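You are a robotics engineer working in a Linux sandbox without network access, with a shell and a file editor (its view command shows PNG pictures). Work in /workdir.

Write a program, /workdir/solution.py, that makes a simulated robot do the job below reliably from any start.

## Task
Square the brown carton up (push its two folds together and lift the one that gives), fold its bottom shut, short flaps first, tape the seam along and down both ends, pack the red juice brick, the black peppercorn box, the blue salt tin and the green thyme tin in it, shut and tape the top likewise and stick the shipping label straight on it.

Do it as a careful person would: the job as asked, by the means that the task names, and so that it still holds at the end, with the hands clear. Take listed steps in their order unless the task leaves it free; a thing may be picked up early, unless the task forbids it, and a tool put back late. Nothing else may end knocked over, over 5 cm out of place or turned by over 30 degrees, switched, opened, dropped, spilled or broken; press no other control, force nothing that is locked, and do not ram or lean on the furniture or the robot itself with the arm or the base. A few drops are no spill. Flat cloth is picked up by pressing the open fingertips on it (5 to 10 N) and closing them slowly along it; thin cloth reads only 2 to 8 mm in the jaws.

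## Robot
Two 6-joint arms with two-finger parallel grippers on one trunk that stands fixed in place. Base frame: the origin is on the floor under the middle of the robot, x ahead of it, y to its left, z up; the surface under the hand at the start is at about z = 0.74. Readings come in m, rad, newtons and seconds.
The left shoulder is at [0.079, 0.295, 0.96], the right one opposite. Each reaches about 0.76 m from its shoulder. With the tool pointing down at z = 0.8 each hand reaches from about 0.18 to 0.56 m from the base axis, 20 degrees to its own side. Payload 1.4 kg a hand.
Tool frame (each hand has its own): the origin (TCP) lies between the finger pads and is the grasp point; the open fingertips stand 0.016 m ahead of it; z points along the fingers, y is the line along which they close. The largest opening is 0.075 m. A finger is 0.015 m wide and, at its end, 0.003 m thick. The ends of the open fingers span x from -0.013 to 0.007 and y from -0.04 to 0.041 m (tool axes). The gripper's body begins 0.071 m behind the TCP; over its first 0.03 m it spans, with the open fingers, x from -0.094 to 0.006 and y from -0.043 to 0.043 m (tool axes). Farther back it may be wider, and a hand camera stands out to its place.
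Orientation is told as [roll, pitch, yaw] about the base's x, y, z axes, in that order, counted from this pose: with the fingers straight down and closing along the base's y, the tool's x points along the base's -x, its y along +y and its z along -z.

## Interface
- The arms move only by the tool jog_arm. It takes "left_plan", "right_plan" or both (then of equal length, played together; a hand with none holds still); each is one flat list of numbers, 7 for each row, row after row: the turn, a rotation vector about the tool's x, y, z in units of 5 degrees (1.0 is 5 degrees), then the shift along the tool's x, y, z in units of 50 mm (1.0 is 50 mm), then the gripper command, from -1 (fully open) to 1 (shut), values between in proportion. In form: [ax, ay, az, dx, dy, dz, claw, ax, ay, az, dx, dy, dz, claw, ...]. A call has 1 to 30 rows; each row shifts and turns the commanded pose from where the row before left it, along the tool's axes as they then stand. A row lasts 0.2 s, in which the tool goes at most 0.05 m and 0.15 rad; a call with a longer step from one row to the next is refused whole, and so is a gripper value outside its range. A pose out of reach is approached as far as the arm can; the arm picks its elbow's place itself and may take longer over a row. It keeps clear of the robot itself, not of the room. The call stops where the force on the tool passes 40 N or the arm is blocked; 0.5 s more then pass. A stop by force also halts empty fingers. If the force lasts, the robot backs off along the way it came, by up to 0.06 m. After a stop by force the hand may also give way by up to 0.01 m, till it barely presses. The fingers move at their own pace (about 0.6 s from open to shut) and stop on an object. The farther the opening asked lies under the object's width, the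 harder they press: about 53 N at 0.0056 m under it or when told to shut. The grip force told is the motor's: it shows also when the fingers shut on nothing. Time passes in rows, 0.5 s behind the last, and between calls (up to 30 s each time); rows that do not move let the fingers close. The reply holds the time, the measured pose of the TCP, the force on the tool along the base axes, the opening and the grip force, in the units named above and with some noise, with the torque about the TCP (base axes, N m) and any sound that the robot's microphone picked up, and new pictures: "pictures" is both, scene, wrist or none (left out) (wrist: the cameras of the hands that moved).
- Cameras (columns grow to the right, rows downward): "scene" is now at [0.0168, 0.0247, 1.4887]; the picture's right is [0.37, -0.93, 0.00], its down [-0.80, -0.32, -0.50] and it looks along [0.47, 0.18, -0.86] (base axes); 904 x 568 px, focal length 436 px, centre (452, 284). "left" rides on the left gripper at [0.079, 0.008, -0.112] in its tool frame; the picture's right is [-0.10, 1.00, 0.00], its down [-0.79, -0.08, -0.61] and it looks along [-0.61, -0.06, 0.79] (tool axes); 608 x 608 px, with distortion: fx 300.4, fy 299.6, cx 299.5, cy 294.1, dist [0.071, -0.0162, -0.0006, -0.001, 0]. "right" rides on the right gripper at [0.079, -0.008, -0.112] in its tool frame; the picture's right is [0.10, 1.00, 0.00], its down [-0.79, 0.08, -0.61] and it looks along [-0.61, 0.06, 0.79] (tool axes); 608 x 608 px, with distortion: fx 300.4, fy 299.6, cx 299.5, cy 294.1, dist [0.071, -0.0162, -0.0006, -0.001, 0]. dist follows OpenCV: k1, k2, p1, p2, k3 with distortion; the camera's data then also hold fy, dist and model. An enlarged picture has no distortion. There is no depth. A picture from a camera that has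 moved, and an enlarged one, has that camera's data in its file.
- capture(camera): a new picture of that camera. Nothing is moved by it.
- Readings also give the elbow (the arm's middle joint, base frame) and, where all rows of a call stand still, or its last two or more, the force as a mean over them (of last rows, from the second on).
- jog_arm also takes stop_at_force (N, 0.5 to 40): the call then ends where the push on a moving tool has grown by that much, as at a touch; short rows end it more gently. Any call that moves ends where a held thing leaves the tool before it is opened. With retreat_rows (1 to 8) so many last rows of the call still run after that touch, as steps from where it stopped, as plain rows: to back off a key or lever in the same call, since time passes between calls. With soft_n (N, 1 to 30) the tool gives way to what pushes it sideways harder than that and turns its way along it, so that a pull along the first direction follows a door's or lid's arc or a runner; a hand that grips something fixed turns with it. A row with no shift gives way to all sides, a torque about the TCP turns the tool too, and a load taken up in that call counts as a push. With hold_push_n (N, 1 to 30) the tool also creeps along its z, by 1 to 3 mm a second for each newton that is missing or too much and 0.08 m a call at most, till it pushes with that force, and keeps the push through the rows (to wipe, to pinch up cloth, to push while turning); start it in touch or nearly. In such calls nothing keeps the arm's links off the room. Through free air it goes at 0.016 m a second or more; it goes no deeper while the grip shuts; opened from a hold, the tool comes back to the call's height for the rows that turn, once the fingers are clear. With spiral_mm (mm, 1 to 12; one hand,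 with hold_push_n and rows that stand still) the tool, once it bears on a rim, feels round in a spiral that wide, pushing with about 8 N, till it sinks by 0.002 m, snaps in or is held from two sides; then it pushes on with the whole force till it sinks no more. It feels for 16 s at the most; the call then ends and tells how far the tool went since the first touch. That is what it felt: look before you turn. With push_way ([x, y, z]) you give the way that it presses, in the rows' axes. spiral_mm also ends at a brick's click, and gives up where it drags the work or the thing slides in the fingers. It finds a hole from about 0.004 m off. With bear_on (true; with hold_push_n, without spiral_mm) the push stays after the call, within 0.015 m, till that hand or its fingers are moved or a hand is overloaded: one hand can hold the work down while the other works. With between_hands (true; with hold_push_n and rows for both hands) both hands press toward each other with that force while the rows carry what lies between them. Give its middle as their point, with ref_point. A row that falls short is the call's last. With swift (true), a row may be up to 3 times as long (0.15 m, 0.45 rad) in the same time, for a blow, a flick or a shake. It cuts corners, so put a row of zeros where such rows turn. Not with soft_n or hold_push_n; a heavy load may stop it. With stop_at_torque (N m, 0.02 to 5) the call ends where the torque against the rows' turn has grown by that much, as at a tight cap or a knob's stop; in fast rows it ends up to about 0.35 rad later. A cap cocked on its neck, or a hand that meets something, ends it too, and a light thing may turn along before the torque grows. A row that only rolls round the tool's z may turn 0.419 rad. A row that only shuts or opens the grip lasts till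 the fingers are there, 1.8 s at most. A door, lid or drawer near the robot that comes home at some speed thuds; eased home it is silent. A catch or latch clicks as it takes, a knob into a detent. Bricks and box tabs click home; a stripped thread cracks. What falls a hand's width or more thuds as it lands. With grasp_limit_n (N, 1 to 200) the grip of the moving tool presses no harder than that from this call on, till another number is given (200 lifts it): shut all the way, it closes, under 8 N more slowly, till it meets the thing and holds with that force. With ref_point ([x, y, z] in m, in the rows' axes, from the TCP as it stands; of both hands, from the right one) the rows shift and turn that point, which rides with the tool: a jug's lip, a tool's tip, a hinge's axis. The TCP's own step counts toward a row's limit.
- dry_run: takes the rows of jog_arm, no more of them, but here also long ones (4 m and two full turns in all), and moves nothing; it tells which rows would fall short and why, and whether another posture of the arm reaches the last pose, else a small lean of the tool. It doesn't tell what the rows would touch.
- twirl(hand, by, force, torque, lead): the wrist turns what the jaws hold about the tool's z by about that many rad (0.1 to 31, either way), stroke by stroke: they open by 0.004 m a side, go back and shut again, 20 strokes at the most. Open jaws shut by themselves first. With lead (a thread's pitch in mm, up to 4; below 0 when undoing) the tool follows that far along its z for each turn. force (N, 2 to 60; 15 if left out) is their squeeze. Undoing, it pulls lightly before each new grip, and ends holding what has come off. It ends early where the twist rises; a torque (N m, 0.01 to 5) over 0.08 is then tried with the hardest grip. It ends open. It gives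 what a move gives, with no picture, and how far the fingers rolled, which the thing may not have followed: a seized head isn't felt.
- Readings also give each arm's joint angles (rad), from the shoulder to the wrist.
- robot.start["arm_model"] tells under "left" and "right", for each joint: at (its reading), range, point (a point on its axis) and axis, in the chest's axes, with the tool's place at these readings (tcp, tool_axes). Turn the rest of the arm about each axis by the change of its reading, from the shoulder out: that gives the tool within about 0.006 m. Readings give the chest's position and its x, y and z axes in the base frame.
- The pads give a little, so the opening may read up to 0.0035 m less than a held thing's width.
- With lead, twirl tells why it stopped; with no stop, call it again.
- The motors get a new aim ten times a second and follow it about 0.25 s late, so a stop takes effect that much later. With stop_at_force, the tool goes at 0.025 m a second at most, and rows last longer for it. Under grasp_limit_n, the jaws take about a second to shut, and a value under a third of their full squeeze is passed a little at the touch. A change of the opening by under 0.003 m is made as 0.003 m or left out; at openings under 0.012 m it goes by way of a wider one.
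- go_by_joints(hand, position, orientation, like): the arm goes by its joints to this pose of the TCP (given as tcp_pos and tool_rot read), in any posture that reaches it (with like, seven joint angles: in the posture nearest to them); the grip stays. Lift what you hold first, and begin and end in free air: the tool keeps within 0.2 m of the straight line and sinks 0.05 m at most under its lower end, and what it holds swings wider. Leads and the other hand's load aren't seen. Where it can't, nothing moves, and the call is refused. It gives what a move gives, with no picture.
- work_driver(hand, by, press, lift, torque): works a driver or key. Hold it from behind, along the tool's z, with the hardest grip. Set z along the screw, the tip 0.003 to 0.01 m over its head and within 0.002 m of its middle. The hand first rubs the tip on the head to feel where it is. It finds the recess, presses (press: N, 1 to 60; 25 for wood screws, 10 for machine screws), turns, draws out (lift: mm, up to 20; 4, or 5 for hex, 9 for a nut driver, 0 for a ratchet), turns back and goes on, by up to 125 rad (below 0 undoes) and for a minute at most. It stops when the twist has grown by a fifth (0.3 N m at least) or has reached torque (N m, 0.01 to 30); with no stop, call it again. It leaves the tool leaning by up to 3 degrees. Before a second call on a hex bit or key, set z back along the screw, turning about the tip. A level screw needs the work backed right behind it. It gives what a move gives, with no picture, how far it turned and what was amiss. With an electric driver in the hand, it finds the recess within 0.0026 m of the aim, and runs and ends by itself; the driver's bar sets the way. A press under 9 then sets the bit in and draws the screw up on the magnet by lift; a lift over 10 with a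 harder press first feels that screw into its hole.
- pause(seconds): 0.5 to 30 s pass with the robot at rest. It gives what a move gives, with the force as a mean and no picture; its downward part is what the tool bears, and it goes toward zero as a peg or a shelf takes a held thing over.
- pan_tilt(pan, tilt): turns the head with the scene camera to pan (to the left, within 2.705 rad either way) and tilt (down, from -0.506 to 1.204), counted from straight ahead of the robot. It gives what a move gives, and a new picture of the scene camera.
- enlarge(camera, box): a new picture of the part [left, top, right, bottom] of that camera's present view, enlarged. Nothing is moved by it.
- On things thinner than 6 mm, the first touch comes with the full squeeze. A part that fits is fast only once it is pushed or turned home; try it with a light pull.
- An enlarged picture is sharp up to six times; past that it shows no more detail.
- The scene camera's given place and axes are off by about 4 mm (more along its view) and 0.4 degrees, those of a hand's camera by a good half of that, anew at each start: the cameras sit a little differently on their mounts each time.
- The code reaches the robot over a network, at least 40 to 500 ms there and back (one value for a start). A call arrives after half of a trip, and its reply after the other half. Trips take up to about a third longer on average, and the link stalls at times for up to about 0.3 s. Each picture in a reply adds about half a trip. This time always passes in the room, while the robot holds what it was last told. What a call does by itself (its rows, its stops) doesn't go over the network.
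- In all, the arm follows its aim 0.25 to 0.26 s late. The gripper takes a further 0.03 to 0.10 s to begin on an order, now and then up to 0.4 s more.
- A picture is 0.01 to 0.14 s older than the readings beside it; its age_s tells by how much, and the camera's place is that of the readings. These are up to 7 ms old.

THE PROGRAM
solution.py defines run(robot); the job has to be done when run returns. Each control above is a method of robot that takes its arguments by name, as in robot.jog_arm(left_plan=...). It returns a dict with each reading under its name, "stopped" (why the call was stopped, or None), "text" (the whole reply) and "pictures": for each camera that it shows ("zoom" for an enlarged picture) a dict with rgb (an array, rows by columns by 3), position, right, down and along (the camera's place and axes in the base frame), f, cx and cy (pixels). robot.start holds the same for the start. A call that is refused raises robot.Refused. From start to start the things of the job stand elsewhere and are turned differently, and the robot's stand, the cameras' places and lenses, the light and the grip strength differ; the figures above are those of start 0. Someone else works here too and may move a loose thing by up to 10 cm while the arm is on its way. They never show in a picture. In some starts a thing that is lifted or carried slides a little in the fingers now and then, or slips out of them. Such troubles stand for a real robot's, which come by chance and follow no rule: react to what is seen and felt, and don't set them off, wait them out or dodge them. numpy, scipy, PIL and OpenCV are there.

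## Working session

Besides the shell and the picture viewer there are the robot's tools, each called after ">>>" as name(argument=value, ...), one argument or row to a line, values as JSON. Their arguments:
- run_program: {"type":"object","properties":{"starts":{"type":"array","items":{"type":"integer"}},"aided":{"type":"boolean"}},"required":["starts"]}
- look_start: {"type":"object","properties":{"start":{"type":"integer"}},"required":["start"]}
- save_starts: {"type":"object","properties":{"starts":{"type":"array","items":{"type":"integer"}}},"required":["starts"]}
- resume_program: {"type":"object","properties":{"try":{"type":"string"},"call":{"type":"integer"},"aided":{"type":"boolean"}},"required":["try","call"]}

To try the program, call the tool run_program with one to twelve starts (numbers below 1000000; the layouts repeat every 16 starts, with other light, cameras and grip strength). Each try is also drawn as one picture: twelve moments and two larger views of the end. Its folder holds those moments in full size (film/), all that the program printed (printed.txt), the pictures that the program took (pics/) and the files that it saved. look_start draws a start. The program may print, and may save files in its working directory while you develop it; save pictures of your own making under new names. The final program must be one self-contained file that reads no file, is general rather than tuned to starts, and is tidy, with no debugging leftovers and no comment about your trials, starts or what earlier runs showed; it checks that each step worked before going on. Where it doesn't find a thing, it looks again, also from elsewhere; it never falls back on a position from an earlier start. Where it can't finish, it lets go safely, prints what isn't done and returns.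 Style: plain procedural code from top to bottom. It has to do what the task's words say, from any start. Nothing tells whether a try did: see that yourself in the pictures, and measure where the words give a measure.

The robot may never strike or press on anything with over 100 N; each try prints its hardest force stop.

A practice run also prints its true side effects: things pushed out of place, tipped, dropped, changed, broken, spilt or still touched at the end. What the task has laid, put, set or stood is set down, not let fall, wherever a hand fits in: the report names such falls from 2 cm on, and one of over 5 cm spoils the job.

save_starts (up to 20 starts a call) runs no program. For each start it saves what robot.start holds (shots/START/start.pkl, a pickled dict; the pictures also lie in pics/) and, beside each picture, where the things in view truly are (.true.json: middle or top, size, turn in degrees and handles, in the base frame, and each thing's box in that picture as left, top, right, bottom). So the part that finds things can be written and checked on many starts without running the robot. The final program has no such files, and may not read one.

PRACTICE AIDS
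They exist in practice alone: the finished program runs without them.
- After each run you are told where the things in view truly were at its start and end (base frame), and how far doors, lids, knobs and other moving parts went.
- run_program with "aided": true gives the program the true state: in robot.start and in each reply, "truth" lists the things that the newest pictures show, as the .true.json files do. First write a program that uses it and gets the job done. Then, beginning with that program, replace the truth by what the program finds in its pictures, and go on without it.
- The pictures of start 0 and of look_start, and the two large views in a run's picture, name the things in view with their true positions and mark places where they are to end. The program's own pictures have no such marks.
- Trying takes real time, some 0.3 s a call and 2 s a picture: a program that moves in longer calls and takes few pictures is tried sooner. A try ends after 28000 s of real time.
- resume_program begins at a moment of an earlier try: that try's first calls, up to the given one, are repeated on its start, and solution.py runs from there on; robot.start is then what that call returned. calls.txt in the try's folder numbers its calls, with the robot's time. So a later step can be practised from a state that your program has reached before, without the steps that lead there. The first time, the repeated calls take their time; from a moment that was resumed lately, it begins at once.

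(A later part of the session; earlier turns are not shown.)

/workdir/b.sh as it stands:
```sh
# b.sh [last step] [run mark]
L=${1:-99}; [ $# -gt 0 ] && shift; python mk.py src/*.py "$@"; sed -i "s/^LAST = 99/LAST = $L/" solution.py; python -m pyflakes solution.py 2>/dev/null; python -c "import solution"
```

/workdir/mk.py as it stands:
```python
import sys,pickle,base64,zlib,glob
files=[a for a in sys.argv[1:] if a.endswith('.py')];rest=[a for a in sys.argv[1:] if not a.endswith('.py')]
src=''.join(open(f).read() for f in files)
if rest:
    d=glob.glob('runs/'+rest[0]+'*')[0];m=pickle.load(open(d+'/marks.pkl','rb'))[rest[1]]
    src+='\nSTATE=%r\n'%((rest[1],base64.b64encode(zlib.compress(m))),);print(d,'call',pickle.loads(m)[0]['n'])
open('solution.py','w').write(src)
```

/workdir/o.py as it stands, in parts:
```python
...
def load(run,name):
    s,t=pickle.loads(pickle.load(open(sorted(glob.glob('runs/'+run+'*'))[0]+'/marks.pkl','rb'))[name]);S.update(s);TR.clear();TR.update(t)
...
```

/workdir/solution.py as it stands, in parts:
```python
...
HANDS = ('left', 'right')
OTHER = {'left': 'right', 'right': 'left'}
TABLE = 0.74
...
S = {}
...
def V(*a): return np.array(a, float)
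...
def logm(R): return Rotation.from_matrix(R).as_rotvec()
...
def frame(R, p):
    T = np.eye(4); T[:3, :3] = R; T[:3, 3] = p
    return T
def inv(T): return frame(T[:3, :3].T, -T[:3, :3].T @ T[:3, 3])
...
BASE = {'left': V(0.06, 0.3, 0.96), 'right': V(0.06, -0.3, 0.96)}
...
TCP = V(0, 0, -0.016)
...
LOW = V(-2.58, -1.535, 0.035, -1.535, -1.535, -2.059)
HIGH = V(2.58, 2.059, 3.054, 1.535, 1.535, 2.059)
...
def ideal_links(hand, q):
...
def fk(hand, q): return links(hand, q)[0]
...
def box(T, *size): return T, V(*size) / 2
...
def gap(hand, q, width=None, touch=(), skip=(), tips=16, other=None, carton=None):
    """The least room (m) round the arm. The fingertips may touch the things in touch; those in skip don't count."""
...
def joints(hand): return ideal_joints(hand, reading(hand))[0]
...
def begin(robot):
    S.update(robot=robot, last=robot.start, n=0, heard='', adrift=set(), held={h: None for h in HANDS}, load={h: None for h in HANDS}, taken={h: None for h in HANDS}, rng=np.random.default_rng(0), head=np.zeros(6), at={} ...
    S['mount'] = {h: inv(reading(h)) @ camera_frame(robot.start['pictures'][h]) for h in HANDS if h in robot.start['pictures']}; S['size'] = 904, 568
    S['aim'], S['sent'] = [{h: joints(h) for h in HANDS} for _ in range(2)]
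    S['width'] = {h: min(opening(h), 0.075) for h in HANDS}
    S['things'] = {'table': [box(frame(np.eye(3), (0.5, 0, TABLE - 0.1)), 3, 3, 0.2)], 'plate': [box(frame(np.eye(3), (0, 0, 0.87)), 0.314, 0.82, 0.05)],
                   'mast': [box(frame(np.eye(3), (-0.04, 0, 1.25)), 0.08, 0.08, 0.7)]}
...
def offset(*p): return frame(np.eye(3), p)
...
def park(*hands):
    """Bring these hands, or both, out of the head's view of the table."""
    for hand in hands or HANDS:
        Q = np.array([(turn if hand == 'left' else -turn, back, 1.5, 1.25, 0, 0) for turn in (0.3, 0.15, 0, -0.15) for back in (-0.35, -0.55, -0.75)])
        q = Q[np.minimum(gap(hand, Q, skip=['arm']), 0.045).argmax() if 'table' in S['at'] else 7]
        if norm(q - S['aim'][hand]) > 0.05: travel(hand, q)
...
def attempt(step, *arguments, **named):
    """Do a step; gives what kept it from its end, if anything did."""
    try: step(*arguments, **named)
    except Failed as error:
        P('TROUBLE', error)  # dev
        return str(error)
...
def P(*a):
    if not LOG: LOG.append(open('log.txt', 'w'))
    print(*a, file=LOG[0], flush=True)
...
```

>>> run_program(
  starts=[16,17,19,21,23,27,29,30],
  aided=true,
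)

```text
start 16: the program ran to its end; ended at 1407 s after 821 calls; force stops 0; side effects: none; picture: runs/099_start16/film.png
truly, at the start (base frame, m): brown carton middle [0.449, -0.025, 0.742], turned -124.0 degrees; red juice brick middle [0.367, 0.168, 0.758], turned -97.0 degrees; brown carton inside top [0.41, 0.001, 0.818], turned -124.0 degrees; black peppercorn box middle [0.488, 0.368, 0.755], turned 29.0 degrees; blue salt tin middle [0.378, 0.344, 0.76], turned 135.0 degrees; green thyme tin middle [0.45, 0.18, 0.759], turned -50.0 degrees; shipping label middle [0.592, 0.208, 0.815], turned -95.0 degrees; brown carton back bottom flap middle [0.289, -0.098, 0.751], turned to 0.0 degrees (shut 90.0, open 0.0); brown carton right bottom flap middle [0.276, -0.125, 0.744], turned to -0.0 degrees (shut 90.0, open 0.0); brown carton front bottom flap middle [0.373, 0.026, 0.742], turned to 0.0 degrees (shut 90.0, open 0.0); brown carton left bottom flap middle [0.394, 0.049, 0.748], turned to 0.0 degrees (shut 90.0, open 0.0); brown carton back wall middle [0.365, -0.149, 0.751], turned to 178.0 degrees (shut 90.0, open 0.0); brown carton left wall middle [0.466, 0.0, 0.748], turned to 2.0 degrees (shut 90.0, open 0.0); brown carton back top flap middle [0.441, -0.2, 0.751], turned to 0.0 degrees (shut 90.0, open 0.0); brown carton front top flap middle [0.525, -0.076, 0.742], turned to 0.0 degrees (shut 90.0, open 0.0); brown carton left top flap middle [0.538, -0.049, 0.748], turned to 0.0 degrees (shut 90.0, open 0.0)
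truly, at the end (base frame, m): brown carton middle [0.406, -0.134, 0.795], turned 163.0 degrees; red juice brick middle [0.398, -0.012, 0.765], turned -18.0 degrees; brown carton inside top [0.429, -0.061, 0.748], turned 163.0 degrees; black peppercorn box middle [0.379, -0.077, 0.762], turned -19.0 degrees; blue salt tin middle [0.465, -0.03, 0.766], turned 116.0 degrees; green thyme tin middle [0.455, -0.097, 0.766], turned -68.0 degrees; shipping label middle [0.592, 0.208, 0.815], turned -95.0 degrees; brown carton front top flap middle [0.406, -0.133, 0.886], turned to 1.3 degrees (shut 90.0, open 0.0); red tape gun middle [0.26, -0.48, 0.769], turned 13.0 degrees; brown carton right top flap middle [0.333, -0.031, 0.882], turned to 6.6 degrees (shut 90.0, open 0.0); purple shallot pot middle [0.3, -0.57, 0.76], turned 90.0 degrees; blue thyme pot middle [0.375, -0.57, 0.76], turned 90.0 degrees; brown carton left top flap middle [0.532, -0.093, 0.882], turned to 1.1 degrees (shut 90.0, open 0.0)
truly, parts that move: brown carton back bottom flap turns from 90 (shut) to 0 (open) degrees: 0 at the start, -98.4 to 90.3 on the way, 90 at the end; brown carton right bottom flap turns from 90 (shut) to 0 (open) degrees: -0 at the start, -0 to 97.4 on the way, 89.7 at the end; brown carton front bottom flap turns from 90 (shut) to 0 (open) degrees: 0 at the start, -6.4 to 90.3 on the way, 90 at the end; brown carton left bottom flap turns from 90 (shut) to 0 (open) degrees: 0 at the start, 0 to 97.6 on the way, 89.7 at the end; brown carton back wall turns from 90 (shut) to 0 (open) degrees: 178 at the start, 45 to 178 on the way, 88.4 at the end; brown carton left wall turns from 90 (shut) to 0 (open) degrees: 2 at the start, 2 to 135 on the way, 91.6 at the end;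 brown carton back top flap turns from 90 (shut) to 0 (open) degrees: 0 at the start, -87.9 to 4.4 on the way, -44.8 at the end; brown carton front top flap turns from 90 (shut) to 0 (open) degrees: 0 at the start, -0.4 to 2.5 on the way, 1.3 at the end
Stopped, as the check after it failed. Not done: packing, folding the top, taping the top, sticking the label on, putting the gun back.

start 17: the program ran to its end; ended at 609 s after 374 calls; force stops 0; side effects: none; picture: runs/099_start17/film.png
truly, at the start (base frame, m): brown carton middle [0.413, 0.04, 0.742], turned -105.0 degrees; red juice brick middle [0.348, 0.387, 0.758], turned 56.0 degrees; brown carton inside top [0.368, 0.053, 0.818], turned -105.0 degrees; black peppercorn box middle [0.453, 0.229, 0.755], turned -18.0 degrees; blue salt tin middle [0.536, 0.399, 0.76], turned -25.0 degrees; green thyme tin middle [0.343, 0.261, 0.759], turned 39.0 degrees; shipping label middle [0.557, 0.246, 0.815], turned -96.0 degrees; brown carton back bottom flap middle [0.286, -0.081, 0.751], turned to 0.0 degrees (shut 90.0, open 0.0); brown carton front bottom flap middle [0.325, 0.064, 0.742], turned to 0.0 degrees (shut 90.0, open 0.0); brown carton left bottom flap middle [0.337, 0.092, 0.748], turned to 0.0 degrees (shut 90.0, open 0.0); brown carton back wall middle [0.375, -0.104, 0.751], turned to 178.0 degrees (shut 90.0, open 0.0); brown carton left wall middle [0.421, 0.07, 0.748], turned to 2.0 degrees (shut 90.0, open 0.0); brown carton back top flap middle [0.463, -0.128, 0.751], turned to 0.0 degrees (shut 90.0, open 0.0); brown carton front top flap middle [0.502, 0.017, 0.742], turned to 0.0 degrees (shut 90.0, open 0.0); brown carton left top flap middle [0.506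, 0.047, 0.748], turned to 0.0 degrees (shut 90.0, open 0.0); label feeder middle [0.583, 0.244, 0.777], turned -96.0 degrees
truly, at the end (base frame, m): brown carton middle [0.369, -0.05, 0.869], turned -27.0 degrees; red juice brick middle [0.348, 0.387, 0.758], turned 56.0 degrees; brown carton inside top [0.404, 0.018, 0.916], turned -27.0 degrees; black peppercorn box middle [0.453, 0.229, 0.755], turned -18.0 degrees; blue salt tin middle [0.536, 0.399, 0.76], turned -25.0 degrees; green thyme tin middle [0.343, 0.261, 0.759], turned 39.0 degrees; shipping label middle [0.557, 0.246, 0.815], turned -96.0 degrees; red tape gun middle [0.255, -0.431, 0.769], turned 26.0 degrees; brown carton back bottom flap middle [0.428, 0.063, 0.951], turned to 41.4 degrees (shut 90.0, open 0.0); brown carton front bottom flap middle [0.381, -0.026, 0.949], turned to 45.5 degrees (shut 90.0, open 0.0); brown carton left bottom flap middle [0.343, 0.049, 0.92], turned to 86.7 degrees (shut 90.0, open 0.0); purple shallot pot middle [0.3, -0.52, 0.76], turned 90.0 degrees; blue thyme pot middle [0.375, -0.52, 0.76], turned 90.0 degrees; brown carton left wall middle [0.31, 0.067, 0.869], turned to 89.7 degrees (shut 90.0, open 0.0)
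truly, parts that move: brown carton back bottom flap turns from 90 (shut) to 0 (open) degrees: 0 at the start, -87.8 to 90.3 on the way, 41.4 at the end; brown carton front bottom flap turns from 90 (shut) to 0 (open) degrees: 0 at the start, -1.6 to 90.3 on the way, 45.5 at the end; brown carton left bottom flap turns from 90 (shut) to 0 (open) degrees: 0 at the start, 0 to 107.4 on the way, 86.7 at the end; brown carton back wall turns from 90 (shut) to 0 (open) degrees: 178 at the start, 45 to 178 on the way, 90.3 at the end; brown carton left wall turns from 90 (shut) to 0 (open) degrees: 2 at the start, 2 to 135 on the way, 89.7 at the end; brown carton back top flap turns from 90 (shut) to 0 (open) degrees: 0 at the start, -0.5 to 2.5 on the way, 2.5 at the end; brown carton front top flap turns from 90 (shut) to 0 (open) degrees: 0 at the start, 0 to 4.1 on the way, 0.7 at the end; brown carton left top flap turns from 90 (shut) to 0 (open) degrees: 0 at the start, -0.4 to 0 on the way, -0.4 at the end
Stopped, as out of reach. Not done: taping the bottom, turning the carton over, packing, folding the top, taping the top, sticking the label on, putting the gun back.

start 19: the program ran to its end; ended at 1518 s after 939 calls; force stops 0; side effects: none; picture: runs/099_start19/film.png
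truly, at the start (base frame, m): brown carton middle [0.394, -0.03, 0.742], turned 7.0 degrees; red juice brick middle [0.422, 0.218, 0.758], turned 29.0 degrees; brown carton inside top [0.399, -0.077, 0.818], turned 7.0 degrees; black peppercorn box middle [0.312, 0.229, 0.755], turned -145.0 degrees; blue salt tin middle [0.492, 0.33, 0.76], turned -139.0 degrees; green thyme tin middle [0.337, 0.319, 0.759], turned -91.0 degrees; shipping label middle [0.535, 0.188, 0.815], turned -89.0 degrees; brown carton left wall middle [0.364, -0.034, 0.748], turned to 2.0 degrees (shut 90.0, open 0.0); brown carton left bottom flap middle [0.374, -0.121, 0.748], turned to 0.0 degrees (shut 90.0, open 0.0); brown carton left top flap middle [0.354, 0.053, 0.748], turned to 0.0 degrees (shut 90.0, open 0.0); brown carton front bottom flap middle [0.404, -0.121, 0.742], turned to 0.0 degrees (shut 90.0, open 0.0); brown carton front top flap middle [0.383, 0.06, 0.742], turned to 0.0 degrees (shut 90.0, open 0.0); label feeder middle [0.561, 0.189, 0.777], turned -89.0 degrees; brown carton back wall middle [0.543, -0.013, 0.751], turned to 178.0 degrees (shut 90.0, open 0.0); brown carton back bottom flap middle [0.553, -0.104, 0.751], turned to 0.0 degrees (shut 90.0, open 0.0); red tape gun middle [0.455, -0.279, 0.769], turned 5.0 degrees
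truly, at the end (base frame, m): brown carton middle [0.452, -0.25, 0.895], turned 6.0 degrees; brown carton inside top [0.447, -0.203, 0.819], turned 6.0 degrees; green thyme tin middle [0.45, -0.218, 0.766], turned -172.0 degrees; shipping label middle [0.535, 0.188, 0.815], turned -89.0 degrees; brown carton front top flap middle [0.462, -0.337, 0.879], turned to 25.1 degrees (shut 90.0, open 0.0); brown carton left top flap middle [0.389, -0.311, 0.818], turned to 83.1 degrees (shut 90.0, open 0.0); brown carton left wall middle [0.346, -0.261, 0.818], turned to 90.0 degrees (shut 90.0, open 0.0); brown carton front bottom flap middle [0.447, -0.197, 0.857], turned to 90.0 degrees (shut 90.0, open 0.0); brown carton left bottom flap middle [0.379, -0.208, 0.818], turned to 89.7 degrees (shut 90.0, open 0.0); red tape gun middle [0.277, -0.478, 0.769], turned 7.0 degrees; brown carton right top flap middle [0.527, -0.296, 0.819], turned to 83.5 degrees (shut 90.0, open 0.0); brown carton back top flap middle [0.462, -0.337, 0.757], turned to 23.2 degrees (shut 90.0, open 0.0); purple shallot pot middle [0.3, -0.57, 0.76], turned 90.0 degrees; brown carton back bottom flap middle [0.447, -0.197, 0.78], turned to 90.0 degrees (shut 90.0, open 0.0)
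truly, parts that move: brown carton left wall turns from 90 (shut) to 0 (open) degrees: 2 at the start, 2 to 135 on the way, 90 at the end; brown carton left bottom flap turns from 90 (shut) to 0 (open) degrees: 0 at the start, 0 to 107.1 on the way, 89.7 at the end; brown carton left top flap turns from 90 (shut) to 0 (open) degrees: 0 at the start, -109.9 to 108.3 on the way, 83.1 at the end; brown carton front bottom flap turns from 90 (shut) to 0 (open) degrees: 0 at the start, -3.5 to 90.3 on the way, 90 at the end; brown carton front top flap turns from 90 (shut) to 0 (open) degrees: 0 at the start, -92.2 to 90.3 on the way, 25.1 at the end; brown carton back wall turns from 90 (shut) to 0 (open) degrees: 178 at the start, 45 to 178 on the way, 90 at the end; brown carton back bottom flap turns from 90 (shut) to 0 (open) degrees: 0 at the start, -87.3 to 90.3 on the way, 90 at the end; brown carton back top flap turns from 90 (shut) to 0 (open) degrees: 0 at the start, -0.3 to 57.7 on the way, 23.2 at the end
Stopped, as the carton cannot be made out. Not done: taping the top, sticking the label on, putting the gun back.

start 21: the program ran to its end; ended at 1501 s after 879 calls; force stops 0; side effects: sp thyme was pushed out of place; picture: runs/099_start21/film.png
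truly, at the start (base frame, m): brown carton middle [0.355, 0.0, 0.742], turned -90.0 degrees; red juice brick middle [0.269, 0.156, 0.758], turned -179.0 degrees; brown carton inside top [0.308, 0.0, 0.818], turned -90.0 degrees; black peppercorn box middle [0.411, 0.278, 0.755], turned 103.0 degrees; blue salt tin middle [0.408, 0.142, 0.76], turned 12.0 degrees; green thyme tin middle [0.258, 0.366, 0.759], turned -17.0 degrees; shipping label middle [0.5, 0.2, 0.815], turned -90.0 degrees; brown carton front bottom flap middle [0.264, 0.0, 0.742], turned to 0.0 degrees (shut 90.0, open 0.0); brown carton left bottom flap middle [0.268, 0.03, 0.748], turned to 0.0 degrees (shut 90.0, open 0.0); brown carton back bottom flap middle [0.264, -0.15, 0.751], turned to 0.0 degrees (shut 90.0, open 0.0); brown carton left wall middle [0.355, 0.03, 0.748], turned to 2.0 degrees (shut 90.0, open 0.0); brown carton back wall middle [0.355, -0.15, 0.751], turned to 178.0 degrees (shut 90.0, open 0.0); brown carton left top flap middle [0.442, 0.03, 0.748], turned to 0.0 degrees (shut 90.0, open 0.0); brown carton front top flap middle [0.446, 0.0, 0.742], turned to 0.0 degrees (shut 90.0, open 0.0); brown carton back top flap middle [0.446, -0.15, 0.751], turned to 0.0 degrees (shut 90.0, open 0.0); label feeder middle [0.526, 0.2, 0.777], turned -90.0 degrees
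truly, at the end (base frame, m): brown carton middle [0.413, -0.072, 0.795], turned 156.0 degrees; blue salt tin middle [0.473, 0.039, 0.765], turned 64.0 degrees; green thyme tin middle [0.449, -0.005, 0.763], turned -111.0 degrees; shipping label middle [0.5, 0.2, 0.815], turned -90.0 degrees; red tape gun middle [0.287, -0.42, 0.767], turned 95.0 degrees; brown carton front top flap middle [0.42, -0.056, 0.882], turned to 28.0 degrees (shut 90.0, open 0.0)
truly, parts that move: brown carton front bottom flap turns from 90 (shut) to 0 (open) degrees: 0 at the start, -2.5 to 90.3 on the way, 90 at the end; brown carton left bottom flap turns from 90 (shut) to 0 (open) degrees: 0 at the start, 0 to 97.5 on the way, 89.7 at the end; brown carton back bottom flap turns from 90 (shut) to 0 (open) degrees: 0 at the start, -87.5 to 90.3 on the way, 89.9 at the end; brown carton left wall turns from 90 (shut) to 0 (open) degrees: 2 at the start, 2 to 135 on the way, 90 at the end; brown carton back wall turns from 90 (shut) to 0 (open) degrees: 178 at the start, 45 to 178 on the way, 90 at the end; brown carton left top flap turns from 90 (shut) to 0 (open) degrees: 0 at the start, -6.8 to 93.8 on the way, 85.9 at the end; brown carton front top flap turns from 90 (shut) to 0 (open) degrees: 0 at the start, 0 to 51.5 on the way, 28 at the end; brown carton back top flap turns from 90 (shut) to 0 (open) degrees: 0 at the start, -96.7 to 90.3 on the way, 39.4 at the end
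Stopped, as the check after it failed. Not done: folding the top, taping the top, sticking the label on, putting the gun back.

start 23: the program ran to its end; ended at 191 s after 119 calls; force stops 0; side effects: none; picture: runs/099_start23/film.png
truly, at the start (base frame, m): brown carton middle [0.391, -0.005, 0.742], turned -87.0 degrees; red juice brick middle [0.306, 0.318, 0.758], turned 68.0 degrees; brown carton inside top [0.344, -0.008, 0.818], turned -87.0 degrees; black peppercorn box middle [0.524, 0.302, 0.755], turned 74.0 degrees; blue salt tin middle [0.318, 0.199, 0.76], turned 167.0 degrees; green thyme tin middle [0.189, 0.181, 0.759], turned -144.0 degrees; shipping label middle [0.549, 0.151, 0.815], turned -92.0 degrees; brown carton left bottom flap middle [0.302, 0.021, 0.748], turned to 0.0 degrees (shut 90.0, open 0.0); brown carton front bottom flap middle [0.3, -0.01, 0.742], turned to 0.0 degrees (shut 90.0, open 0.0); brown carton left wall middle [0.39, 0.025, 0.748], turned to 2.0 degrees (shut 90.0, open 0.0); brown carton back bottom flap middle [0.307, -0.159, 0.751], turned to 0.0 degrees (shut 90.0, open 0.0); brown carton back wall middle [0.398, -0.155, 0.751], turned to 178.0 degrees (shut 90.0, open 0.0); brown carton left top flap middle [0.477, 0.029, 0.748], turned to 0.0 degrees (shut 90.0, open 0.0); brown carton front top flap middle [0.482, -0.001, 0.742], turned to 0.0 degrees (shut 90.0, open 0.0); brown carton back top flap middle [0.489, -0.151, 0.751], turned to 0.0 degrees (shut 90.0, open 0.0); label feeder middle [0.575, 0.15, 0.777], turned -92.0 degrees
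truly, at the end (base frame, m): red juice brick middle [0.306, 0.318, 0.758], turned 68.0 degrees; brown carton inside top [0.344, -0.008, 0.818], turned -87.0 degrees; black peppercorn box middle [0.524, 0.302, 0.755], turned 74.0 degrees; blue salt tin middle [0.318, 0.199, 0.76], turned 167.0 degrees; green thyme tin middle [0.189, 0.181, 0.759], turned -144.0 degrees; shipping label middle [0.549, 0.151, 0.815], turned -92.0 degrees; red tape gun middle [0.391, -0.364, 0.769], turned 25.0 degrees; blue thyme pot middle [0.325, -0.57, 0.76], turned 90.0 degrees
truly, parts that move: brown carton left bottom flap turns from 90 (shut) to 0 (open) degrees: 0 at the start, 0 to 0 on the way, 0 at the end; brown carton front bottom flap turns from 90 (shut) to 0 (open) degrees: 0 at the start, 0 to 0 on the way, 0 at the end; brown carton left wall turns from 90 (shut) to 0 (open) degrees: 2 at the start, 2 to 2 on the way, 2 at the end; brown carton back bottom flap turns from 90 (shut) to 0 (open) degrees: 0 at the start, 0 to 0 on the way, 0 at the end; brown carton back wall turns from 90 (shut) to 0 (open) degrees: 178 at the start, 178 to 178 on the way, 178 at the end; brown carton left top flap turns from 90 (shut) to 0 (open) degrees: 0 at the start, 0 to 0 on the way, 0 at the end; brown carton front top flap turns from 90 (shut) to 0 (open) degrees: 0 at the start, 0 to 0 on the way, 0 at the end; brown carton back top flap turns from 90 (shut) to 0 (open) degrees: 0 at the start, 0 to 0 on the way, 0 at the end
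Stopped, as the green thyme tin is not to be seen. Not done: finding the things, making room, squaring the carton up, standing it bottom up, folding the bottom, taping the bottom, turning the carton over, packing, folding the top, taping the top, sticking the label on, putting the gun back.

start 27: the program ran to its end; ended at 1745 s after 1088 calls; force stops 0; side effects: none; picture: runs/099_start27/film.png
truly, at the start (base frame, m): brown carton middle [0.405, 0.05, 0.742], turned -90.0 degrees; red juice brick middle [0.497, 0.362, 0.758], turned -11.0 degrees; brown carton inside top [0.358, 0.05, 0.818], turned -90.0 degrees; black peppercorn box middle [0.27, 0.383, 0.755], turned 103.0 degrees; blue salt tin middle [0.415, 0.213, 0.76], turned -22.0 degrees; green thyme tin middle [0.334, 0.237, 0.759], turned -35.0 degrees; shipping label middle [0.55, 0.25, 0.815], turned -90.0 degrees; brown carton back bottom flap middle [0.314, -0.1, 0.751], turned to 0.0 degrees (shut 90.0, open 0.0); brown carton front bottom flap middle [0.314, 0.05, 0.742], turned to 0.0 degrees (shut 90.0, open 0.0); brown carton left bottom flap middle [0.318, 0.08, 0.748], turned to 0.0 degrees (shut 90.0, open 0.0); brown carton back wall middle [0.405, -0.1, 0.751], turned to 178.0 degrees (shut 90.0, open 0.0); brown carton left wall middle [0.405, 0.08, 0.748], turned to 2.0 degrees (shut 90.0, open 0.0); brown carton back top flap middle [0.496, -0.1, 0.751], turned to 0.0 degrees (shut 90.0, open 0.0); brown carton front top flap middle [0.496, 0.05, 0.742], turned to 0.0 degrees (shut 90.0, open 0.0); brown carton left top flap middle [0.492, 0.08, 0.748], turned to 0.0 degrees (shut 90.0, open 0.0); label feeder middle [0.576, 0.25, 0.777], turned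 -90.0 degrees
truly, at the end (base frame, m): brown carton middle [0.465, 0.054, 0.795], turned -20.0 degrees; blue salt tin middle [0.468, 0.007, 0.766], turned -39.0 degrees; green thyme tin middle [0.461, -0.068, 0.766], turned -42.0 degrees; shipping label middle [0.55, 0.25, 0.815], turned -90.0 degrees; red tape gun middle [0.258, -0.439, 0.769], turned 25.0 degrees; purple shallot pot middle [0.3, -0.52, 0.76], turned 90.0 degrees; blue thyme pot middle [0.375, -0.52, 0.76], turned 90.0 degrees; black vinegar pot middle [0.45, -0.52, 0.76], turned 90.0 degrees; green chives pot middle [0.3, -0.595, 0.76], turned 90.0 degrees
truly, parts that move: brown carton back bottom flap turns from 90 (shut) to 0 (open) degrees: 0 at the start, -87.7 to 90.3 on the way, 90 at the end; brown carton front bottom flap turns from 90 (shut) to 0 (open) degrees: 0 at the start, -2.3 to 90.3 on the way, 90 at the end; brown carton left bottom flap turns from 90 (shut) to 0 (open) degrees: 0 at the start, 0 to 100.3 on the way, 89.7 at the end; brown carton back wall turns from 90 (shut) to 0 (open) degrees: 178 at the start, 45 to 178 on the way, 90.1 at the end; brown carton left wall turns from 90 (shut) to 0 (open) degrees: 2 at the start, 2 to 135 on the way, 89.9 at the end; brown carton back top flap turns from 90 (shut) to 0 (open) degrees: 0 at the start, -0.4 to 90.3 on the way, 90.3 at the end; brown carton front top flap turns from 90 (shut) to 0 (open) degrees: 0 at the start, -94.3 to 90.3 on the way, 90.1 at the end; brown carton left top flap turns from 90 (shut) to 0 (open) degrees: 0 at the start, -109.5 to 104.9 on the way, 90 at the end
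Stopped, as out of reach. Not done: taping the top, sticking the label on, putting the gun back.

start 29: the program ran to its end; ended at 1291 s after 767 calls; force stops 0; side effects: none; picture: runs/099_start29/film.png
truly, at the start (base frame, m): brown carton middle [0.393, -0.04, 0.742], turned -73.0 degrees; red juice brick middle [0.337, 0.263, 0.758], turned -95.0 degrees; brown carton inside top [0.348, -0.054, 0.818], turned -73.0 degrees; black peppercorn box middle [0.447, 0.246, 0.755], turned -175.0 degrees; blue salt tin middle [0.377, 0.166, 0.76], turned 11.0 degrees; green thyme tin middle [0.439, 0.327, 0.759], turned -46.0 degrees; shipping label middle [0.55, 0.195, 0.815], turned -100.0 degrees; brown carton left bottom flap middle [0.301, -0.036, 0.748], turned to 0.0 degrees (shut 90.0, open 0.0); brown carton front bottom flap middle [0.306, -0.066, 0.742], turned to 0.0 degrees (shut 90.0, open 0.0); brown carton left wall middle [0.385, -0.011, 0.748], turned to 2.0 degrees (shut 90.0, open 0.0); brown carton back bottom flap middle [0.349, -0.21, 0.751], turned to 0.0 degrees (shut 90.0, open 0.0); brown carton back wall middle [0.436, -0.184, 0.751], turned to 178.0 degrees (shut 90.0, open 0.0); brown carton left top flap middle [0.469, 0.013, 0.748], turned to 0.0 degrees (shut 90.0, open 0.0); brown carton front top flap middle [0.481, -0.014, 0.742], turned to 0.0 degrees (shut 90.0, open 0.0); brown carton back top flap middle [0.524, -0.158, 0.751], turned to 0.0 degrees (shut 90.0, open 0.0); label feeder middle [0.576, 0.19, 0.777], turned -100.0 degrees
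truly, at the end (base frame, m): brown carton middle [0.463, 0.03, 0.795], turned -21.0 degrees; red juice brick middle [0.403, 0.004, 0.765], turned 160.0 degrees; brown carton inside top [0.436, -0.041, 0.748], turned -21.0 degrees; black peppercorn box middle [0.376, -0.056, 0.762], turned 155.0 degrees; blue salt tin middle [0.47, -0.016, 0.766], turned 94.0 degrees; green thyme tin middle [0.445, -0.079, 0.765], turned -56.0 degrees; shipping label middle [0.55, 0.195, 0.815], turned -100.0 degrees; brown carton front top flap middle [0.454, 0.007, 0.876], turned to 41.9 degrees (shut 90.0, open 0.0); brown carton right top flap middle [0.5, -0.066, 0.847], turned to 86.1 degrees (shut 90.0, open 0.0); brown carton back top flap middle [0.409, -0.114, 0.886], turned to -0.8 degrees (shut 90.0, open 0.0); brown carton left top flap middle [0.372, -0.017, 0.847], turned to 86.2 degrees (shut 90.0, open 0.0); brown carton right wall middle [0.536, -0.079, 0.795], turned to 89.9 degrees (shut 90.0, open 0.0); brown carton back wall middle [0.409, -0.113, 0.795], turned to 90.1 degrees (shut 90.0, open 0.0); brown carton left wall middle [0.336, -0.004, 0.795], turned to 89.9 degrees (shut 90.0, open 0.0); brown carton front bottom flap middle [0.449, -0.005, 0.742], turned to 90.0 degrees (shut 90.0, open 0.0); brown carton right bottom flap middle [0.5, -0.066, 0.745], turned to 89.7 degrees (shut 90.0, open 0.0)
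truly, parts that move: brown carton left bottom flap turns from 90 (shut) to 0 (open) degrees: 0 at the start, 0 to 105.6 on the way, 89.7 at the end; brown carton front bottom flap turns from 90 (shut) to 0 (open) degrees: 0 at the start, -3.6 to 90.3 on the way, 90 at the end; brown carton left wall turns from 90 (shut) to 0 (open) degrees: 2 at the start, 2 to 135 on the way, 89.9 at the end; brown carton back bottom flap turns from 90 (shut) to 0 (open) degrees: 0 at the start, -86.1 to 90.3 on the way, 90 at the end; brown carton back wall turns from 90 (shut) to 0 (open) degrees: 178 at the start, 45 to 178 on the way, 90.1 at the end; brown carton left top flap turns from 90 (shut) to 0 (open) degrees: 0 at the start, -111.7 to 113.4 on the way, 86.2 at the end; brown carton front top flap turns from 90 (shut) to 0 (open) degrees: 0 at the start, -96.1 to 90.3 on the way, 41.9 at the end; brown carton back top flap turns from 90 (shut) to 0 (open) degrees: 0 at the start, -0.8 to 7.4 on the way, -0.8 at the end
Stopped, as out of reach. Not done: folding the top, taping the top, sticking the label on, putting the gun back.

start 30: the program ran to its end; ended at 1701 s after 905 calls; force stops 0; side effects: none; picture: runs/099_start30/film.png
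truly, at the start (base frame, m): brown carton middle [0.507, 0.003, 0.742], turned -91.0 degrees; red juice brick middle [0.378, 0.316, 0.758], turned 0.0 degrees; brown carton inside top [0.46, 0.004, 0.818], turned -91.0 degrees; black peppercorn box middle [0.57, 0.316, 0.755], turned -2.0 degrees; blue salt tin middle [0.445, 0.172, 0.76], turned -84.0 degrees; green thyme tin middle [0.563, 0.22, 0.759], turned -60.0 degrees; shipping label middle [0.651, 0.18, 0.815], turned -87.0 degrees; brown carton front bottom flap middle [0.416, 0.005, 0.742], turned to 0.0 degrees (shut 90.0, open 0.0); brown carton back bottom flap middle [0.414, -0.145, 0.751], turned to 0.0 degrees (shut 90.0, open 0.0); brown carton left bottom flap middle [0.42, 0.035, 0.748], turned to 0.0 degrees (shut 90.0, open 0.0); brown carton right bottom flap middle [0.418, -0.176, 0.744], turned to -0.0 degrees (shut 90.0, open 0.0); brown carton left wall middle [0.508, 0.034, 0.748], turned to 2.0 degrees (shut 90.0, open 0.0); brown carton back wall middle [0.506, -0.146, 0.751], turned to 178.0 degrees (shut 90.0, open 0.0); brown carton left top flap middle [0.595, 0.033, 0.748], turned to 0.0 degrees (shut 90.0, open 0.0); label feeder middle [0.677, 0.182, 0.777], turned -87.0 degrees; brown carton front top flap middle [0.599, 0.002, 0.742], turned to 0.0 degrees (shut 90.0, open 0.0)
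truly, at the end (base frame, m): brown carton middle [0.442, 0.033, 0.795], turned -18.0 degrees; blue salt tin middle [0.462, -0.015, 0.767], turned -115.0 degrees; green thyme tin middle [0.431, -0.076, 0.765], turned -58.0 degrees; shipping label middle [0.651, 0.18, 0.815], turned -87.0 degrees; brown carton back top flap middle [0.395, -0.114, 0.886], turned to -0.4 degrees (shut 90.0, open 0.0); red tape gun middle [0.359, -0.477, 0.769], turned 26.0 degrees; purple shallot pot middle [0.4, -0.57, 0.76], turned 90.0 degrees; brown carton back wall middle [0.395, -0.114, 0.795], turned to 90.2 degrees (shut 90.0, open 0.0)
truly, parts that move: brown carton front bottom flap turns from 90 (shut) to 0 (open) degrees: 0 at the start, -1.7 to 90.3 on the way, 90 at the end; brown carton back bottom flap turns from 90 (shut) to 0 (open) degrees: 0 at the start, -88 to 90.3 on the way, 90 at the end; brown carton left bottom flap turns from 90 (shut) to 0 (open) degrees: 0 at the start, 0 to 105.7 on the way, 89.7 at the end; brown carton right bottom flap turns from 90 (shut) to 0 (open) degrees: -0 at the start, -0.1 to 101 on the way, 89.7 at the end; brown carton left wall turns from 90 (shut) to 0 (open) degrees: 2 at the start, 2 to 135 on the way, 89.8 at the end; brown carton back wall turns from 90 (shut) to 0 (open) degrees: 178 at the start, 45 to 178 on the way, 90.2 at the end; brown carton left top flap turns from 90 (shut) to 0 (open) degrees: 0 at the start, -115.1 to 108.2 on the way, 86.5 at the end; brown carton front top flap turns from 90 (shut) to 0 (open) degrees: 0 at the start, -90.9 to 90.3 on the way, 44 at the end
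Stopped, as out of reach. Not done: folding the top, taping the top, sticking the label on, putting the gun back.
```

```bash
cd /workdir && for s in 17 27 29 30; do echo "== $s"; grep -a "^TROUBLE\|^BEGIN\|UNREACH\|^MARK" runs/099_start$s/log.txt | tail -7 | cut -c1-100 | tr '\n' '|'; echo; grep -a -m1 -B4 "^TROUBLE out of reach" runs/099_start$s/log.txt | cut -c1-420; done
```

```text
== 17
MARK s5 315|BEGIN taping the bottom 315 529|TROUBLE out of reach|TROUBLE out of reach|TROUBLE out of reach|TROUBLE out of reach|TROUBLE out of reach|
   ft [-0.2, -1.0, -3.1] [0.2, 1.0, 2.3]
#321 t=537.8 r p=[ 0.2237 -0.4633  0.796 ] F=[ 30.2   4.4 -54.9] o=0.0551 right hand out of reach, approached as far as the arm can: row 1 (row 1: the arm would meet the robot's body; short by 0.012 m and 0.0 rad)
!! None
   ft [0.1, -2.0, -3.5] [-0.2, 0.2, 2.1]
TROUBLE out of reach
== 27
TROUBLE the tape has not run from end to end|UNREACHABLE left [-0.4176  1.1393  0.2397  1.6944 -0.3273 -1.6763] -0.15942599358100584|TROUBLE the tape has not run from end to end|UNREACHABLE left [-0.4211  1.1359  0.2397  1.6908 -0.3256 -1.678 ] -0.1558125108948245|TROUBLE out of reach|TROUBLE out of reach|TROUBLE out of reach|
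   ft [0.7, -0.6, 15.4] [1.0, 0.3, -7.4]
#382 t=633.9 r p=[0.2107 0.114  1.0716] F=[-18.3 -23.7   6.4] o=0.0217 right hand out of reach, approached as far as the arm can: row 1 (row 1: the arm would meet the other arm; short by 0.016 m and 0.035 rad)
!! None
   ft [0.7, -1.1, 16.2] [1.3, 1.2, -6.7]
TROUBLE out of reach
== 29
MARK creased1 664|TROUBLE stopped in row 6 (left hand): the arm was blocked; the commanded pose is now the measured on|TROUBLE stopped in row 6 (left hand): the arm was blocked; the commanded pose is now the measured on|TROUBLE out of reach|UNREACHABLE right [0.5556 1.0119 0.2292 1.7099 0.0722 0.8262] -0.17487272918416474|TROUBLE out of reach|TROUBLE out of reach|
   ft [-0.2, 0.1, -2.6] [-6.7, -5.5, -2.7]
#762 t=1284.5 l p=[ 0.3287 -0.0746  1.0439] F=[128.9 -60.  -98.3] o=0.0136 left hand out of reach, approached as far as the arm can: row 1 (row 1: the arm would meet the other arm; short by 0.011 m and 0.122 rad)
!! None
   ft [-0.1, 0.5, -2.9] [-6.3, -5.2, -2.2]
TROUBLE out of reach
== 30
TROUBLE the blue salt tin is not in the hand|MARK filled 802|MARK s8 825|BEGIN folding the top 825 1555|MARK creased1 859|TROUBLE out of reach|UNREACHABLE right [ 0.6668  1.007   0.2483  1.7342 -0.0948  0.9141] -0.19920452196752358|
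   ft [-2.9, 1.4, 15.1] [1.7, -1.3, -9.1]
#429 t=791.9 r p=[0.2125 0.1388 1.0799] F=[-11.7 -17.9   6. ] o=0.0218 right hand out of reach, approached as far as the arm can: row 1 (row 1: the arm would meet the other arm; short by 0.016 m and 0.035 rad)
!! None
   ft [-2.8, 0.9, 14.7] [0.9, 0.2, -7.3]
TROUBLE out of reach
```

```bash
cd /workdir && f(){ grep -a -B$3 -m1 "$2" runs/099_start$1/log.txt | grep -a "^#\|^sync\|!!\|TROUBLE\|chose" | cut -c1-${4:-260}; }; echo 17; f 17 "^TROUBLE out of reach" 14; echo 29; f 29 "^TROUBLE stopped in row 6" 26 200; echo 30; sed -n '/MARK creased1/,$p' runs/099_start30/log.txt | grep -a -m1 -B22 TROUBLE |  grep -a "^#\|^sync\|!!\|TROUBLE\|chose" | cut -c1-260; echo 27; grep -a "^TROUBLE\|^BEGIN\|^STEP" runs/099_start27/log.txt | sed -n '/taping the bottom/,$p' | cut -c1-60 | tr '\n' '|'
```

```text
17
  chose left [0.02, -0.036, 20, 90, 0] 0.0108 {'arm': ((0.011), 0)}
  chose right [] 0.0137 {'self': ((0.014), 0)}
#317 t=534.5 r p=[ 0.2253 -0.4652  0.8331] F=[ 0.8  0.4 -1. ] o=0.0551
#319 t=536.2 r p=[ 0.2234 -0.4637  0.797 ] F=[ 5.2  1.1 -8.5] o=0.0551 right hand out of reach, approached as far as the arm can: row 4 (row 4: the arm would meet the robot's body; short by 0.005 m and 0.0 rad)
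!! None
#320 t=537.0 r p=[ 0.2236 -0.4634  0.796 ] F=[  8.2   1.6 -13.8] o=0.0551 right hand out of reach, approached as far as the arm can: row 1 (row 1: the arm would meet the robot's body; short by 0.003 m and 0.0 rad)
!! None
#321 t=537.8 r p=[ 0.2237 -0.4633  0.796 ] F=[ 30.2   4.4 -54.9] o=0.0551 right hand out of reach, approached as far as the arm can: row 1 (row 1: the arm would meet the robot's body; short by 0.012 m and 0.0 rad)
!! None
TROUBLE out of reach
29
#671 t=1144.6 l p=[ 0.3844 -0.0067  0.8567] F=[ 5.4 -4.4 -9.4] o=0.0296 | r p=[ 0.4298 -0.08    0.8716] F=[-1.3  0.3  0.3] o=0.0751
#672 t=1145.7 l p=[ 0.3845 -0.0077  0.8457] F=[ 4.9 -4.3 -9.6] o=0.0296 | r p=[ 0.4276 -0.0788  0.8633] F=[-1.5  0.6 -0.4] o=0.0751
#673 t=1146.8 l p=[ 0.3842 -0.0078  0.8457] F=[ 5.  -4.4 -9.7] o=0.0296 | r p=[ 0.4256 -0.0781  0.8506] F=[-0.8  0.7 -1.7] o=0.0751
#674 t=1147.8 l p=[ 0.3843 -0.0079  0.8457] F=[ 4.9 -4.3 -9.6] o=0.0296 | r p=[ 0.4258 -0.0786  0.8436] F=[ 0.7  0.9 -3.7] o=0.0748
#675 t=1148.7 r p=[ 0.4254 -0.0782  0.8434] F=[ 0.1  1.  -4.6] o=0.0751
#676 t=1150.6 l p=[0.3563 0.0038 0.9138] F=[-2.4  2.7  3.4] o=0.0299
#677 t=1155.3 l p=[0.4008 0.1273 0.9163] F=[ 1.9 -1.8 -0.2] o=0.0400
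#678 t=1156.8 l p=[0.3997 0.0979 0.8842] F=[ 6.  -5.7 -2.1] o=0.0400
#679 t=1157.7 l p=[0.404  0.0979 0.8847] F=[ 5.6 -5.5 -2.1] o=0.0400
#680 t=1158.6 l p=[0.4039 0.0974 0.8846] F=[ 5.2 -5.1 -2. ] o=0.0400
#681 t=1159.7 l p=[0.4037 0.0959 0.8861] F=[ 4.9 -4.5 -2. ] o=0.0026
#682 t=1162.1 l p=[0.399  0.0865 0.8951] F=[  4.8  -3.2 -10.9] o=0.0026 stopped in row 6 (left hand): the arm was blocked; the commanded pose is now the measured one
!! stopped in row 6 (left hand): the arm was blocked; the commanded pose is now the measured one (array([-0.33,  0.28,  2.75, -1.2 , -0.27, -0.81]), array([-0.46,  0.14,  2.76, -0.77, -0.06, -0.55]), 
TROUBLE stopped in row 6 (left hand): the arm was blocked; the commanded pose is now the measured one
30
#884 t=1661.9 r p=[ 0.41   -0.0779  0.9344] F=[-0.7  0.1  3.2] o=0.0750
#885 t=1663.0 l p=[0.3507 0.0072 0.8731] F=[ 0.6  0.3 -7.2] o=0.0026
#886 t=1666.5 r p=[ 0.4274 -0.0143  0.9133] F=[-0.6 -0.5 -0.3] o=0.0000
#887 t=1667.7 r p=[ 0.4274 -0.0112  0.8943] F=[-0.1 -0.2 -1.5] o=0.0000
#888 t=1668.9 r p=[ 0.4252 -0.0117  0.8867] F=[-0.1 -0.3  0.1] o=0.0000
#889 t=1670.4 r p=[ 0.4254 -0.0136  0.8765] F=[-0.   0.1 -5.9] o=0.0000
#890 t=1671.9 l p=[0.351  0.0081 0.8734] F=[-0.1  0.5  1. ] o=0.0027
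#891 t=1673.0 l p=[0.3512 0.0083 0.8733] F=[-0.1  0.4  1.2] o=0.0138
#892 t=1674.5 l p=[ 0.3276 -0.0139  0.8861] F=[-1.9  0.   1. ] o=0.0138
#893 t=1676.5 r p=[ 0.4234 -0.0206  0.8472] F=[  0.1   0.5 -12.4] o=0.0000
#894 t=1679.5 r p=[ 0.4312 -0.0038  0.9175] F=[-0.5 -0.4  0.1] o=0.0000
#895 t=1682.6 l p=[ 0.3043 -0.0313  1.0637] F=[ 163.3  -47.1 -114.7] o=0.0138 left hand out of reach, approached as far as the arm can: row 8 (row 8: the arm would meet the other arm; short by 0.021 m and 0.087 rad)
!! None
TROUBLE out of reach
27
BEGIN taping the bottom 315 537|STEP placed_step 315 537|TROUBLE out of reach|BEGIN turning the carton over 398 664|STEP tip_over 398 664|STEP <lambda> 421 703|BEGIN packing 435 745|STEP placed_step 435 745|STEP placed_step 459 778|STEP <lambda> 482 814|STEP carry_item 483 814|STEP <lambda> 524 876|STEP <lambda> 547 911|STEP <lambda> 570 945|STEP placed_step 593 979|BEGIN folding the top 616 1016|STEP placed_step 616 1016|STEP placed_step 633 1041|STEP placed_step 650 1068|STEP placed_step 689 1133|STEP placed_step 719 1173|STEP <lambda> 719 1173|BEGIN taping the top 757 1236|STEP placed_step 757 1236|TROUBLE the tape has not run from end to end|STEP placed_step 840 1364|TROUBLE the tape has not run from end to end|STEP placed_step 922 1491|TROUBLE out of reach|STEP placed_step 1005 1618|TROUBLE out of reach|TROUBLE out of reach|
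```

```bash
cd /workdir && ls; ls runs/093_start0 | head; cat probe*.py 2>/dev/null | head -40; tail -3 runs/093_start0/log.txt | cut -c1-400
```

```text
b.sh
cal.pkl
dev.py
dg.sh
dv.py
e1.py
ed.py
fl2.py
fl_.py
gun0.py
job1.py
job1_old.py
l.sh
label1.py
last.sh
lg.sh
lib2.py
ll.sh
log.txt
m.sh
marks.pkl
mk.py
mm.sh
mock.py
mont.py
o.py
off.py
old
pack1.py
pics
q.sh
r.sh
runs
see1.py
shots
solution.py
sq.sh
src
st1.py
start0
t1.py
t10.py
t11.py
t12.py
t13.py
t14.py
t2.py
t2_.py
t3.py
t4.py
t5.py
t6.py
t7.py
t8.py
t_.py
tab.py
tape1.py
v
x16.py
x17.py
x20.py
x21.py
calls.txt
film
film.png
log.txt
pics
printed.txt
probe.pkl
solution.py
#1 t=2.3 l p=[0.2839 0.2978 1.1805] F=[-0.7 -0.4  1.3] o=0.0749
#2 t=4.7 r p=[ 0.2843 -0.2991  1.1873] F=[ 0.9  0.3 -0.5] o=0.0749
```

```bash
cd /workdir && tail -22 runs/093_start0/solution.py | cut -c1-260; python -c "
import pickle;d=pickle.load(open('runs/093_start0/probe.pkl','rb'));print(len(d));
import collections,re
for x in d[:400]:
    if 'body' in str(x[-1]): print(str(x)[:900]);break
"
```

```text
    t=TR.get({'gun': 'red tape gun', 'label': 'shipping label', 'carton': 'brown carton'}.get(name, name))
    e=t and wrap(heading(T[:3,0])-t['yaw']*D-np.pi/2*(name in ('label','carton')))
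    P('  at',name.split()[0],tag,np.round(T[:3,3],3),round(heading(T[:3,0])/D),*(('err',np.round((T[:3,3]-t['centre'])*1e3).astype(int),0 if 'tin' in name else round((wrap(2*e)/2 if name in ITEMS else e)/D,1)) if t else ()))
def run(robot):
    begin(robot); S['pan']=0; park(); rng=np.random.default_rng(int(robot.start['left_tcp_pos'][0]*1e4)); out=[]
    del S['things']['table']
    for hand in HANDS:
        q0=S['sent'][hand]
        Q=rng.uniform(LOW+V(0.1,0.6,0.5,0.1,0.1,0.1),HIGH-V(0.1,0.3,0.05,0.1,0.1,0.1),(60000,6))
        T=fk(hand,Q); ok=(T[:,2,3]>0.745)&(T[:,2,3]<1.1)&(T[:,2,2]<-0.3)&(T[:,0,3]>-0.05)&(np.abs(T[:,1,3]-BASE[hand][1]*0.7)<0.42); Q=Q[ok][:6000]
        g=gap(hand,Q,skip=['arm']); Q=Q[(g>-0.02)&(g<0.05)]; n=0
        for q in Q:
            W=np.linspace(q0,q,31)
            if gap(hand,W[:-6]).min()<0.03: continue
            W=q0+(q-q0)*(1-np.linspace(1,0,31)**2)[:,None]
            T = ideal_links(hand, W)[0] @ frame(np.eye(3), TCP); step = np.linalg.inv(T[:-1]) @ T[1:]
            plan=np.column_stack([logm(step[:, :3, :3]) / (5 * D), step[:, :3, 3] / 0.05, -np.ones(30)]).ravel().tolist()
            try: r=robot.dry_run(**{hand+'_plan':plan}); out.append((hand,W,r['text']))
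            except robot.Refused as e: P(e)
            n+=1
            if n>=150: break
    pickle.dump(out,open('probe.pkl','wb'))
300
('left', array([[ 0.        , -0.55      ,  1.5       ,  1.25      ,  0.        ,
         0.        ],
       [ 0.14515178, -0.47663591,  1.53622163,  1.2399556 , -0.01013786,
         0.02647259],
       [ 0.28538316, -0.40575873,  1.5712154 ,  1.23025168, -0.01993206,
         0.0520478 ],
       [ 0.42069414, -0.33736848,  1.60498132,  1.22088825, -0.0293826 ,
         0.07672564],
       [ 0.55108472, -0.27146514,  1.63751939,  1.21186531, -0.03848949,
         0.1005061 ],
       [ 0.67655491, -0.20804872,  1.66882961,  1.20318286, -0.04725272,
         0.12338918],
       [ 0.79710469, -0.14711922,  1.69891198,  1.19484089, -0.0556723 ,
         0.14537489],
       [ 0.91273407, -0.08867664,  1.7277665 ,  1.18683942, -0.06374821,
         0.16646322],
       [ 1.02344306, -0.03272098,  1.75539316,  1.17917843, -0.07148048,
         0.18665418],
       [ 1.12923164,  0.02074777,  1
```

```bash
cd /workdir && sh b.sh && cat >> solution.py <<'E'
def run(robot):
    begin(robot); S['pan']=0; S['things']['unseen'] = [box(offset(0, 0, TABLE), 3, 3, 0.3)]; park(); rng=np.random.default_rng(int(robot.start['left_tcp_pos'][0]*1e4)); out=[]
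    things=dict(S['things']); bare={k:v for k,v in things.items() if k in ('plate','mast')}
    def sample(hand,n=60000):
        Q=rng.uniform(LOW+V(0.1,0.6,0.45,0.05,0.05,0.05),HIGH-V(0.1,0.3,0.05,0.05,0.05,0.05),(n,6)); T=fk(hand,Q)
        ok=(T[:,2,3]>0.745)&(T[:,2,3]<1.15)&(T[:,2,2]<0.1)&(T[:,0,3]>-0.05)&(np.abs(T[:,1,3]-BASE[hand][1]*0.7)<0.45); return Q[ok]
    def probe(hand,Q,count):
        q0=S['sent'][hand]; n=0
        for q in Q:
            W=np.linspace(q0,q,31)
            if gap(hand,W[:-9],0.04).min()<0.04: continue
            W=q0+(q-q0)*(1-np.linspace(1,0,31)**2)[:,None]
            T = ideal_links(hand, W)[0] @ frame(np.eye(3), TCP); step = np.linalg.inv(T[:-1]) @ T[1:]; width=rng.choice([0,0.075])
            plan=np.column_stack([logm(step[:, :3, :3]) / (5 * D), step[:, :3, 3] / 0.05, np.full(30,1-width/0.0375)]).ravel().tolist()
            try: r=robot.dry_run(**{hand+'_plan':plan}); out.append((hand,W,r['text'],joints(OTHER[hand]),width,dict(S['width'])))
            except robot.Refused as e: P(e)
            n+=1
            if n>=count: break
    for hand in HANDS:
        S['things']=bare; Q=sample(hand,200000)[:15000]; g=gap(hand,Q,skip=['arm']); probe(hand,Q[(g>-0.02)&(g<0.03)],300)
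    for k in range(12):
        other=HANDS[k%2]; hand=OTHER[other]; S['things']=things; Q=sample(other); T=fk(other,Q); Q=Q[(np.abs(T[:,1,3])<0.15)&(T[:,0,3]>0.25)][:500]; Q=Q[gap(other,Q)>0.04]
        attempt(travel,other,Q[0],rng.choice([0,0.075])); S['things']=bare; Q=sample(hand,200000)[:8000]; Q=Q[gap(hand,Q,skip=['arm'])>0.05]; g=gap(hand,Q)
        probe(hand,Q[(g>-0.03)&(g<0.03)],70); S['things']=things; attempt(park,other)
    pickle.dump(out,open('probe.pkl','wb'))
E
python -c "import solution"
```

```text
(no output)
```

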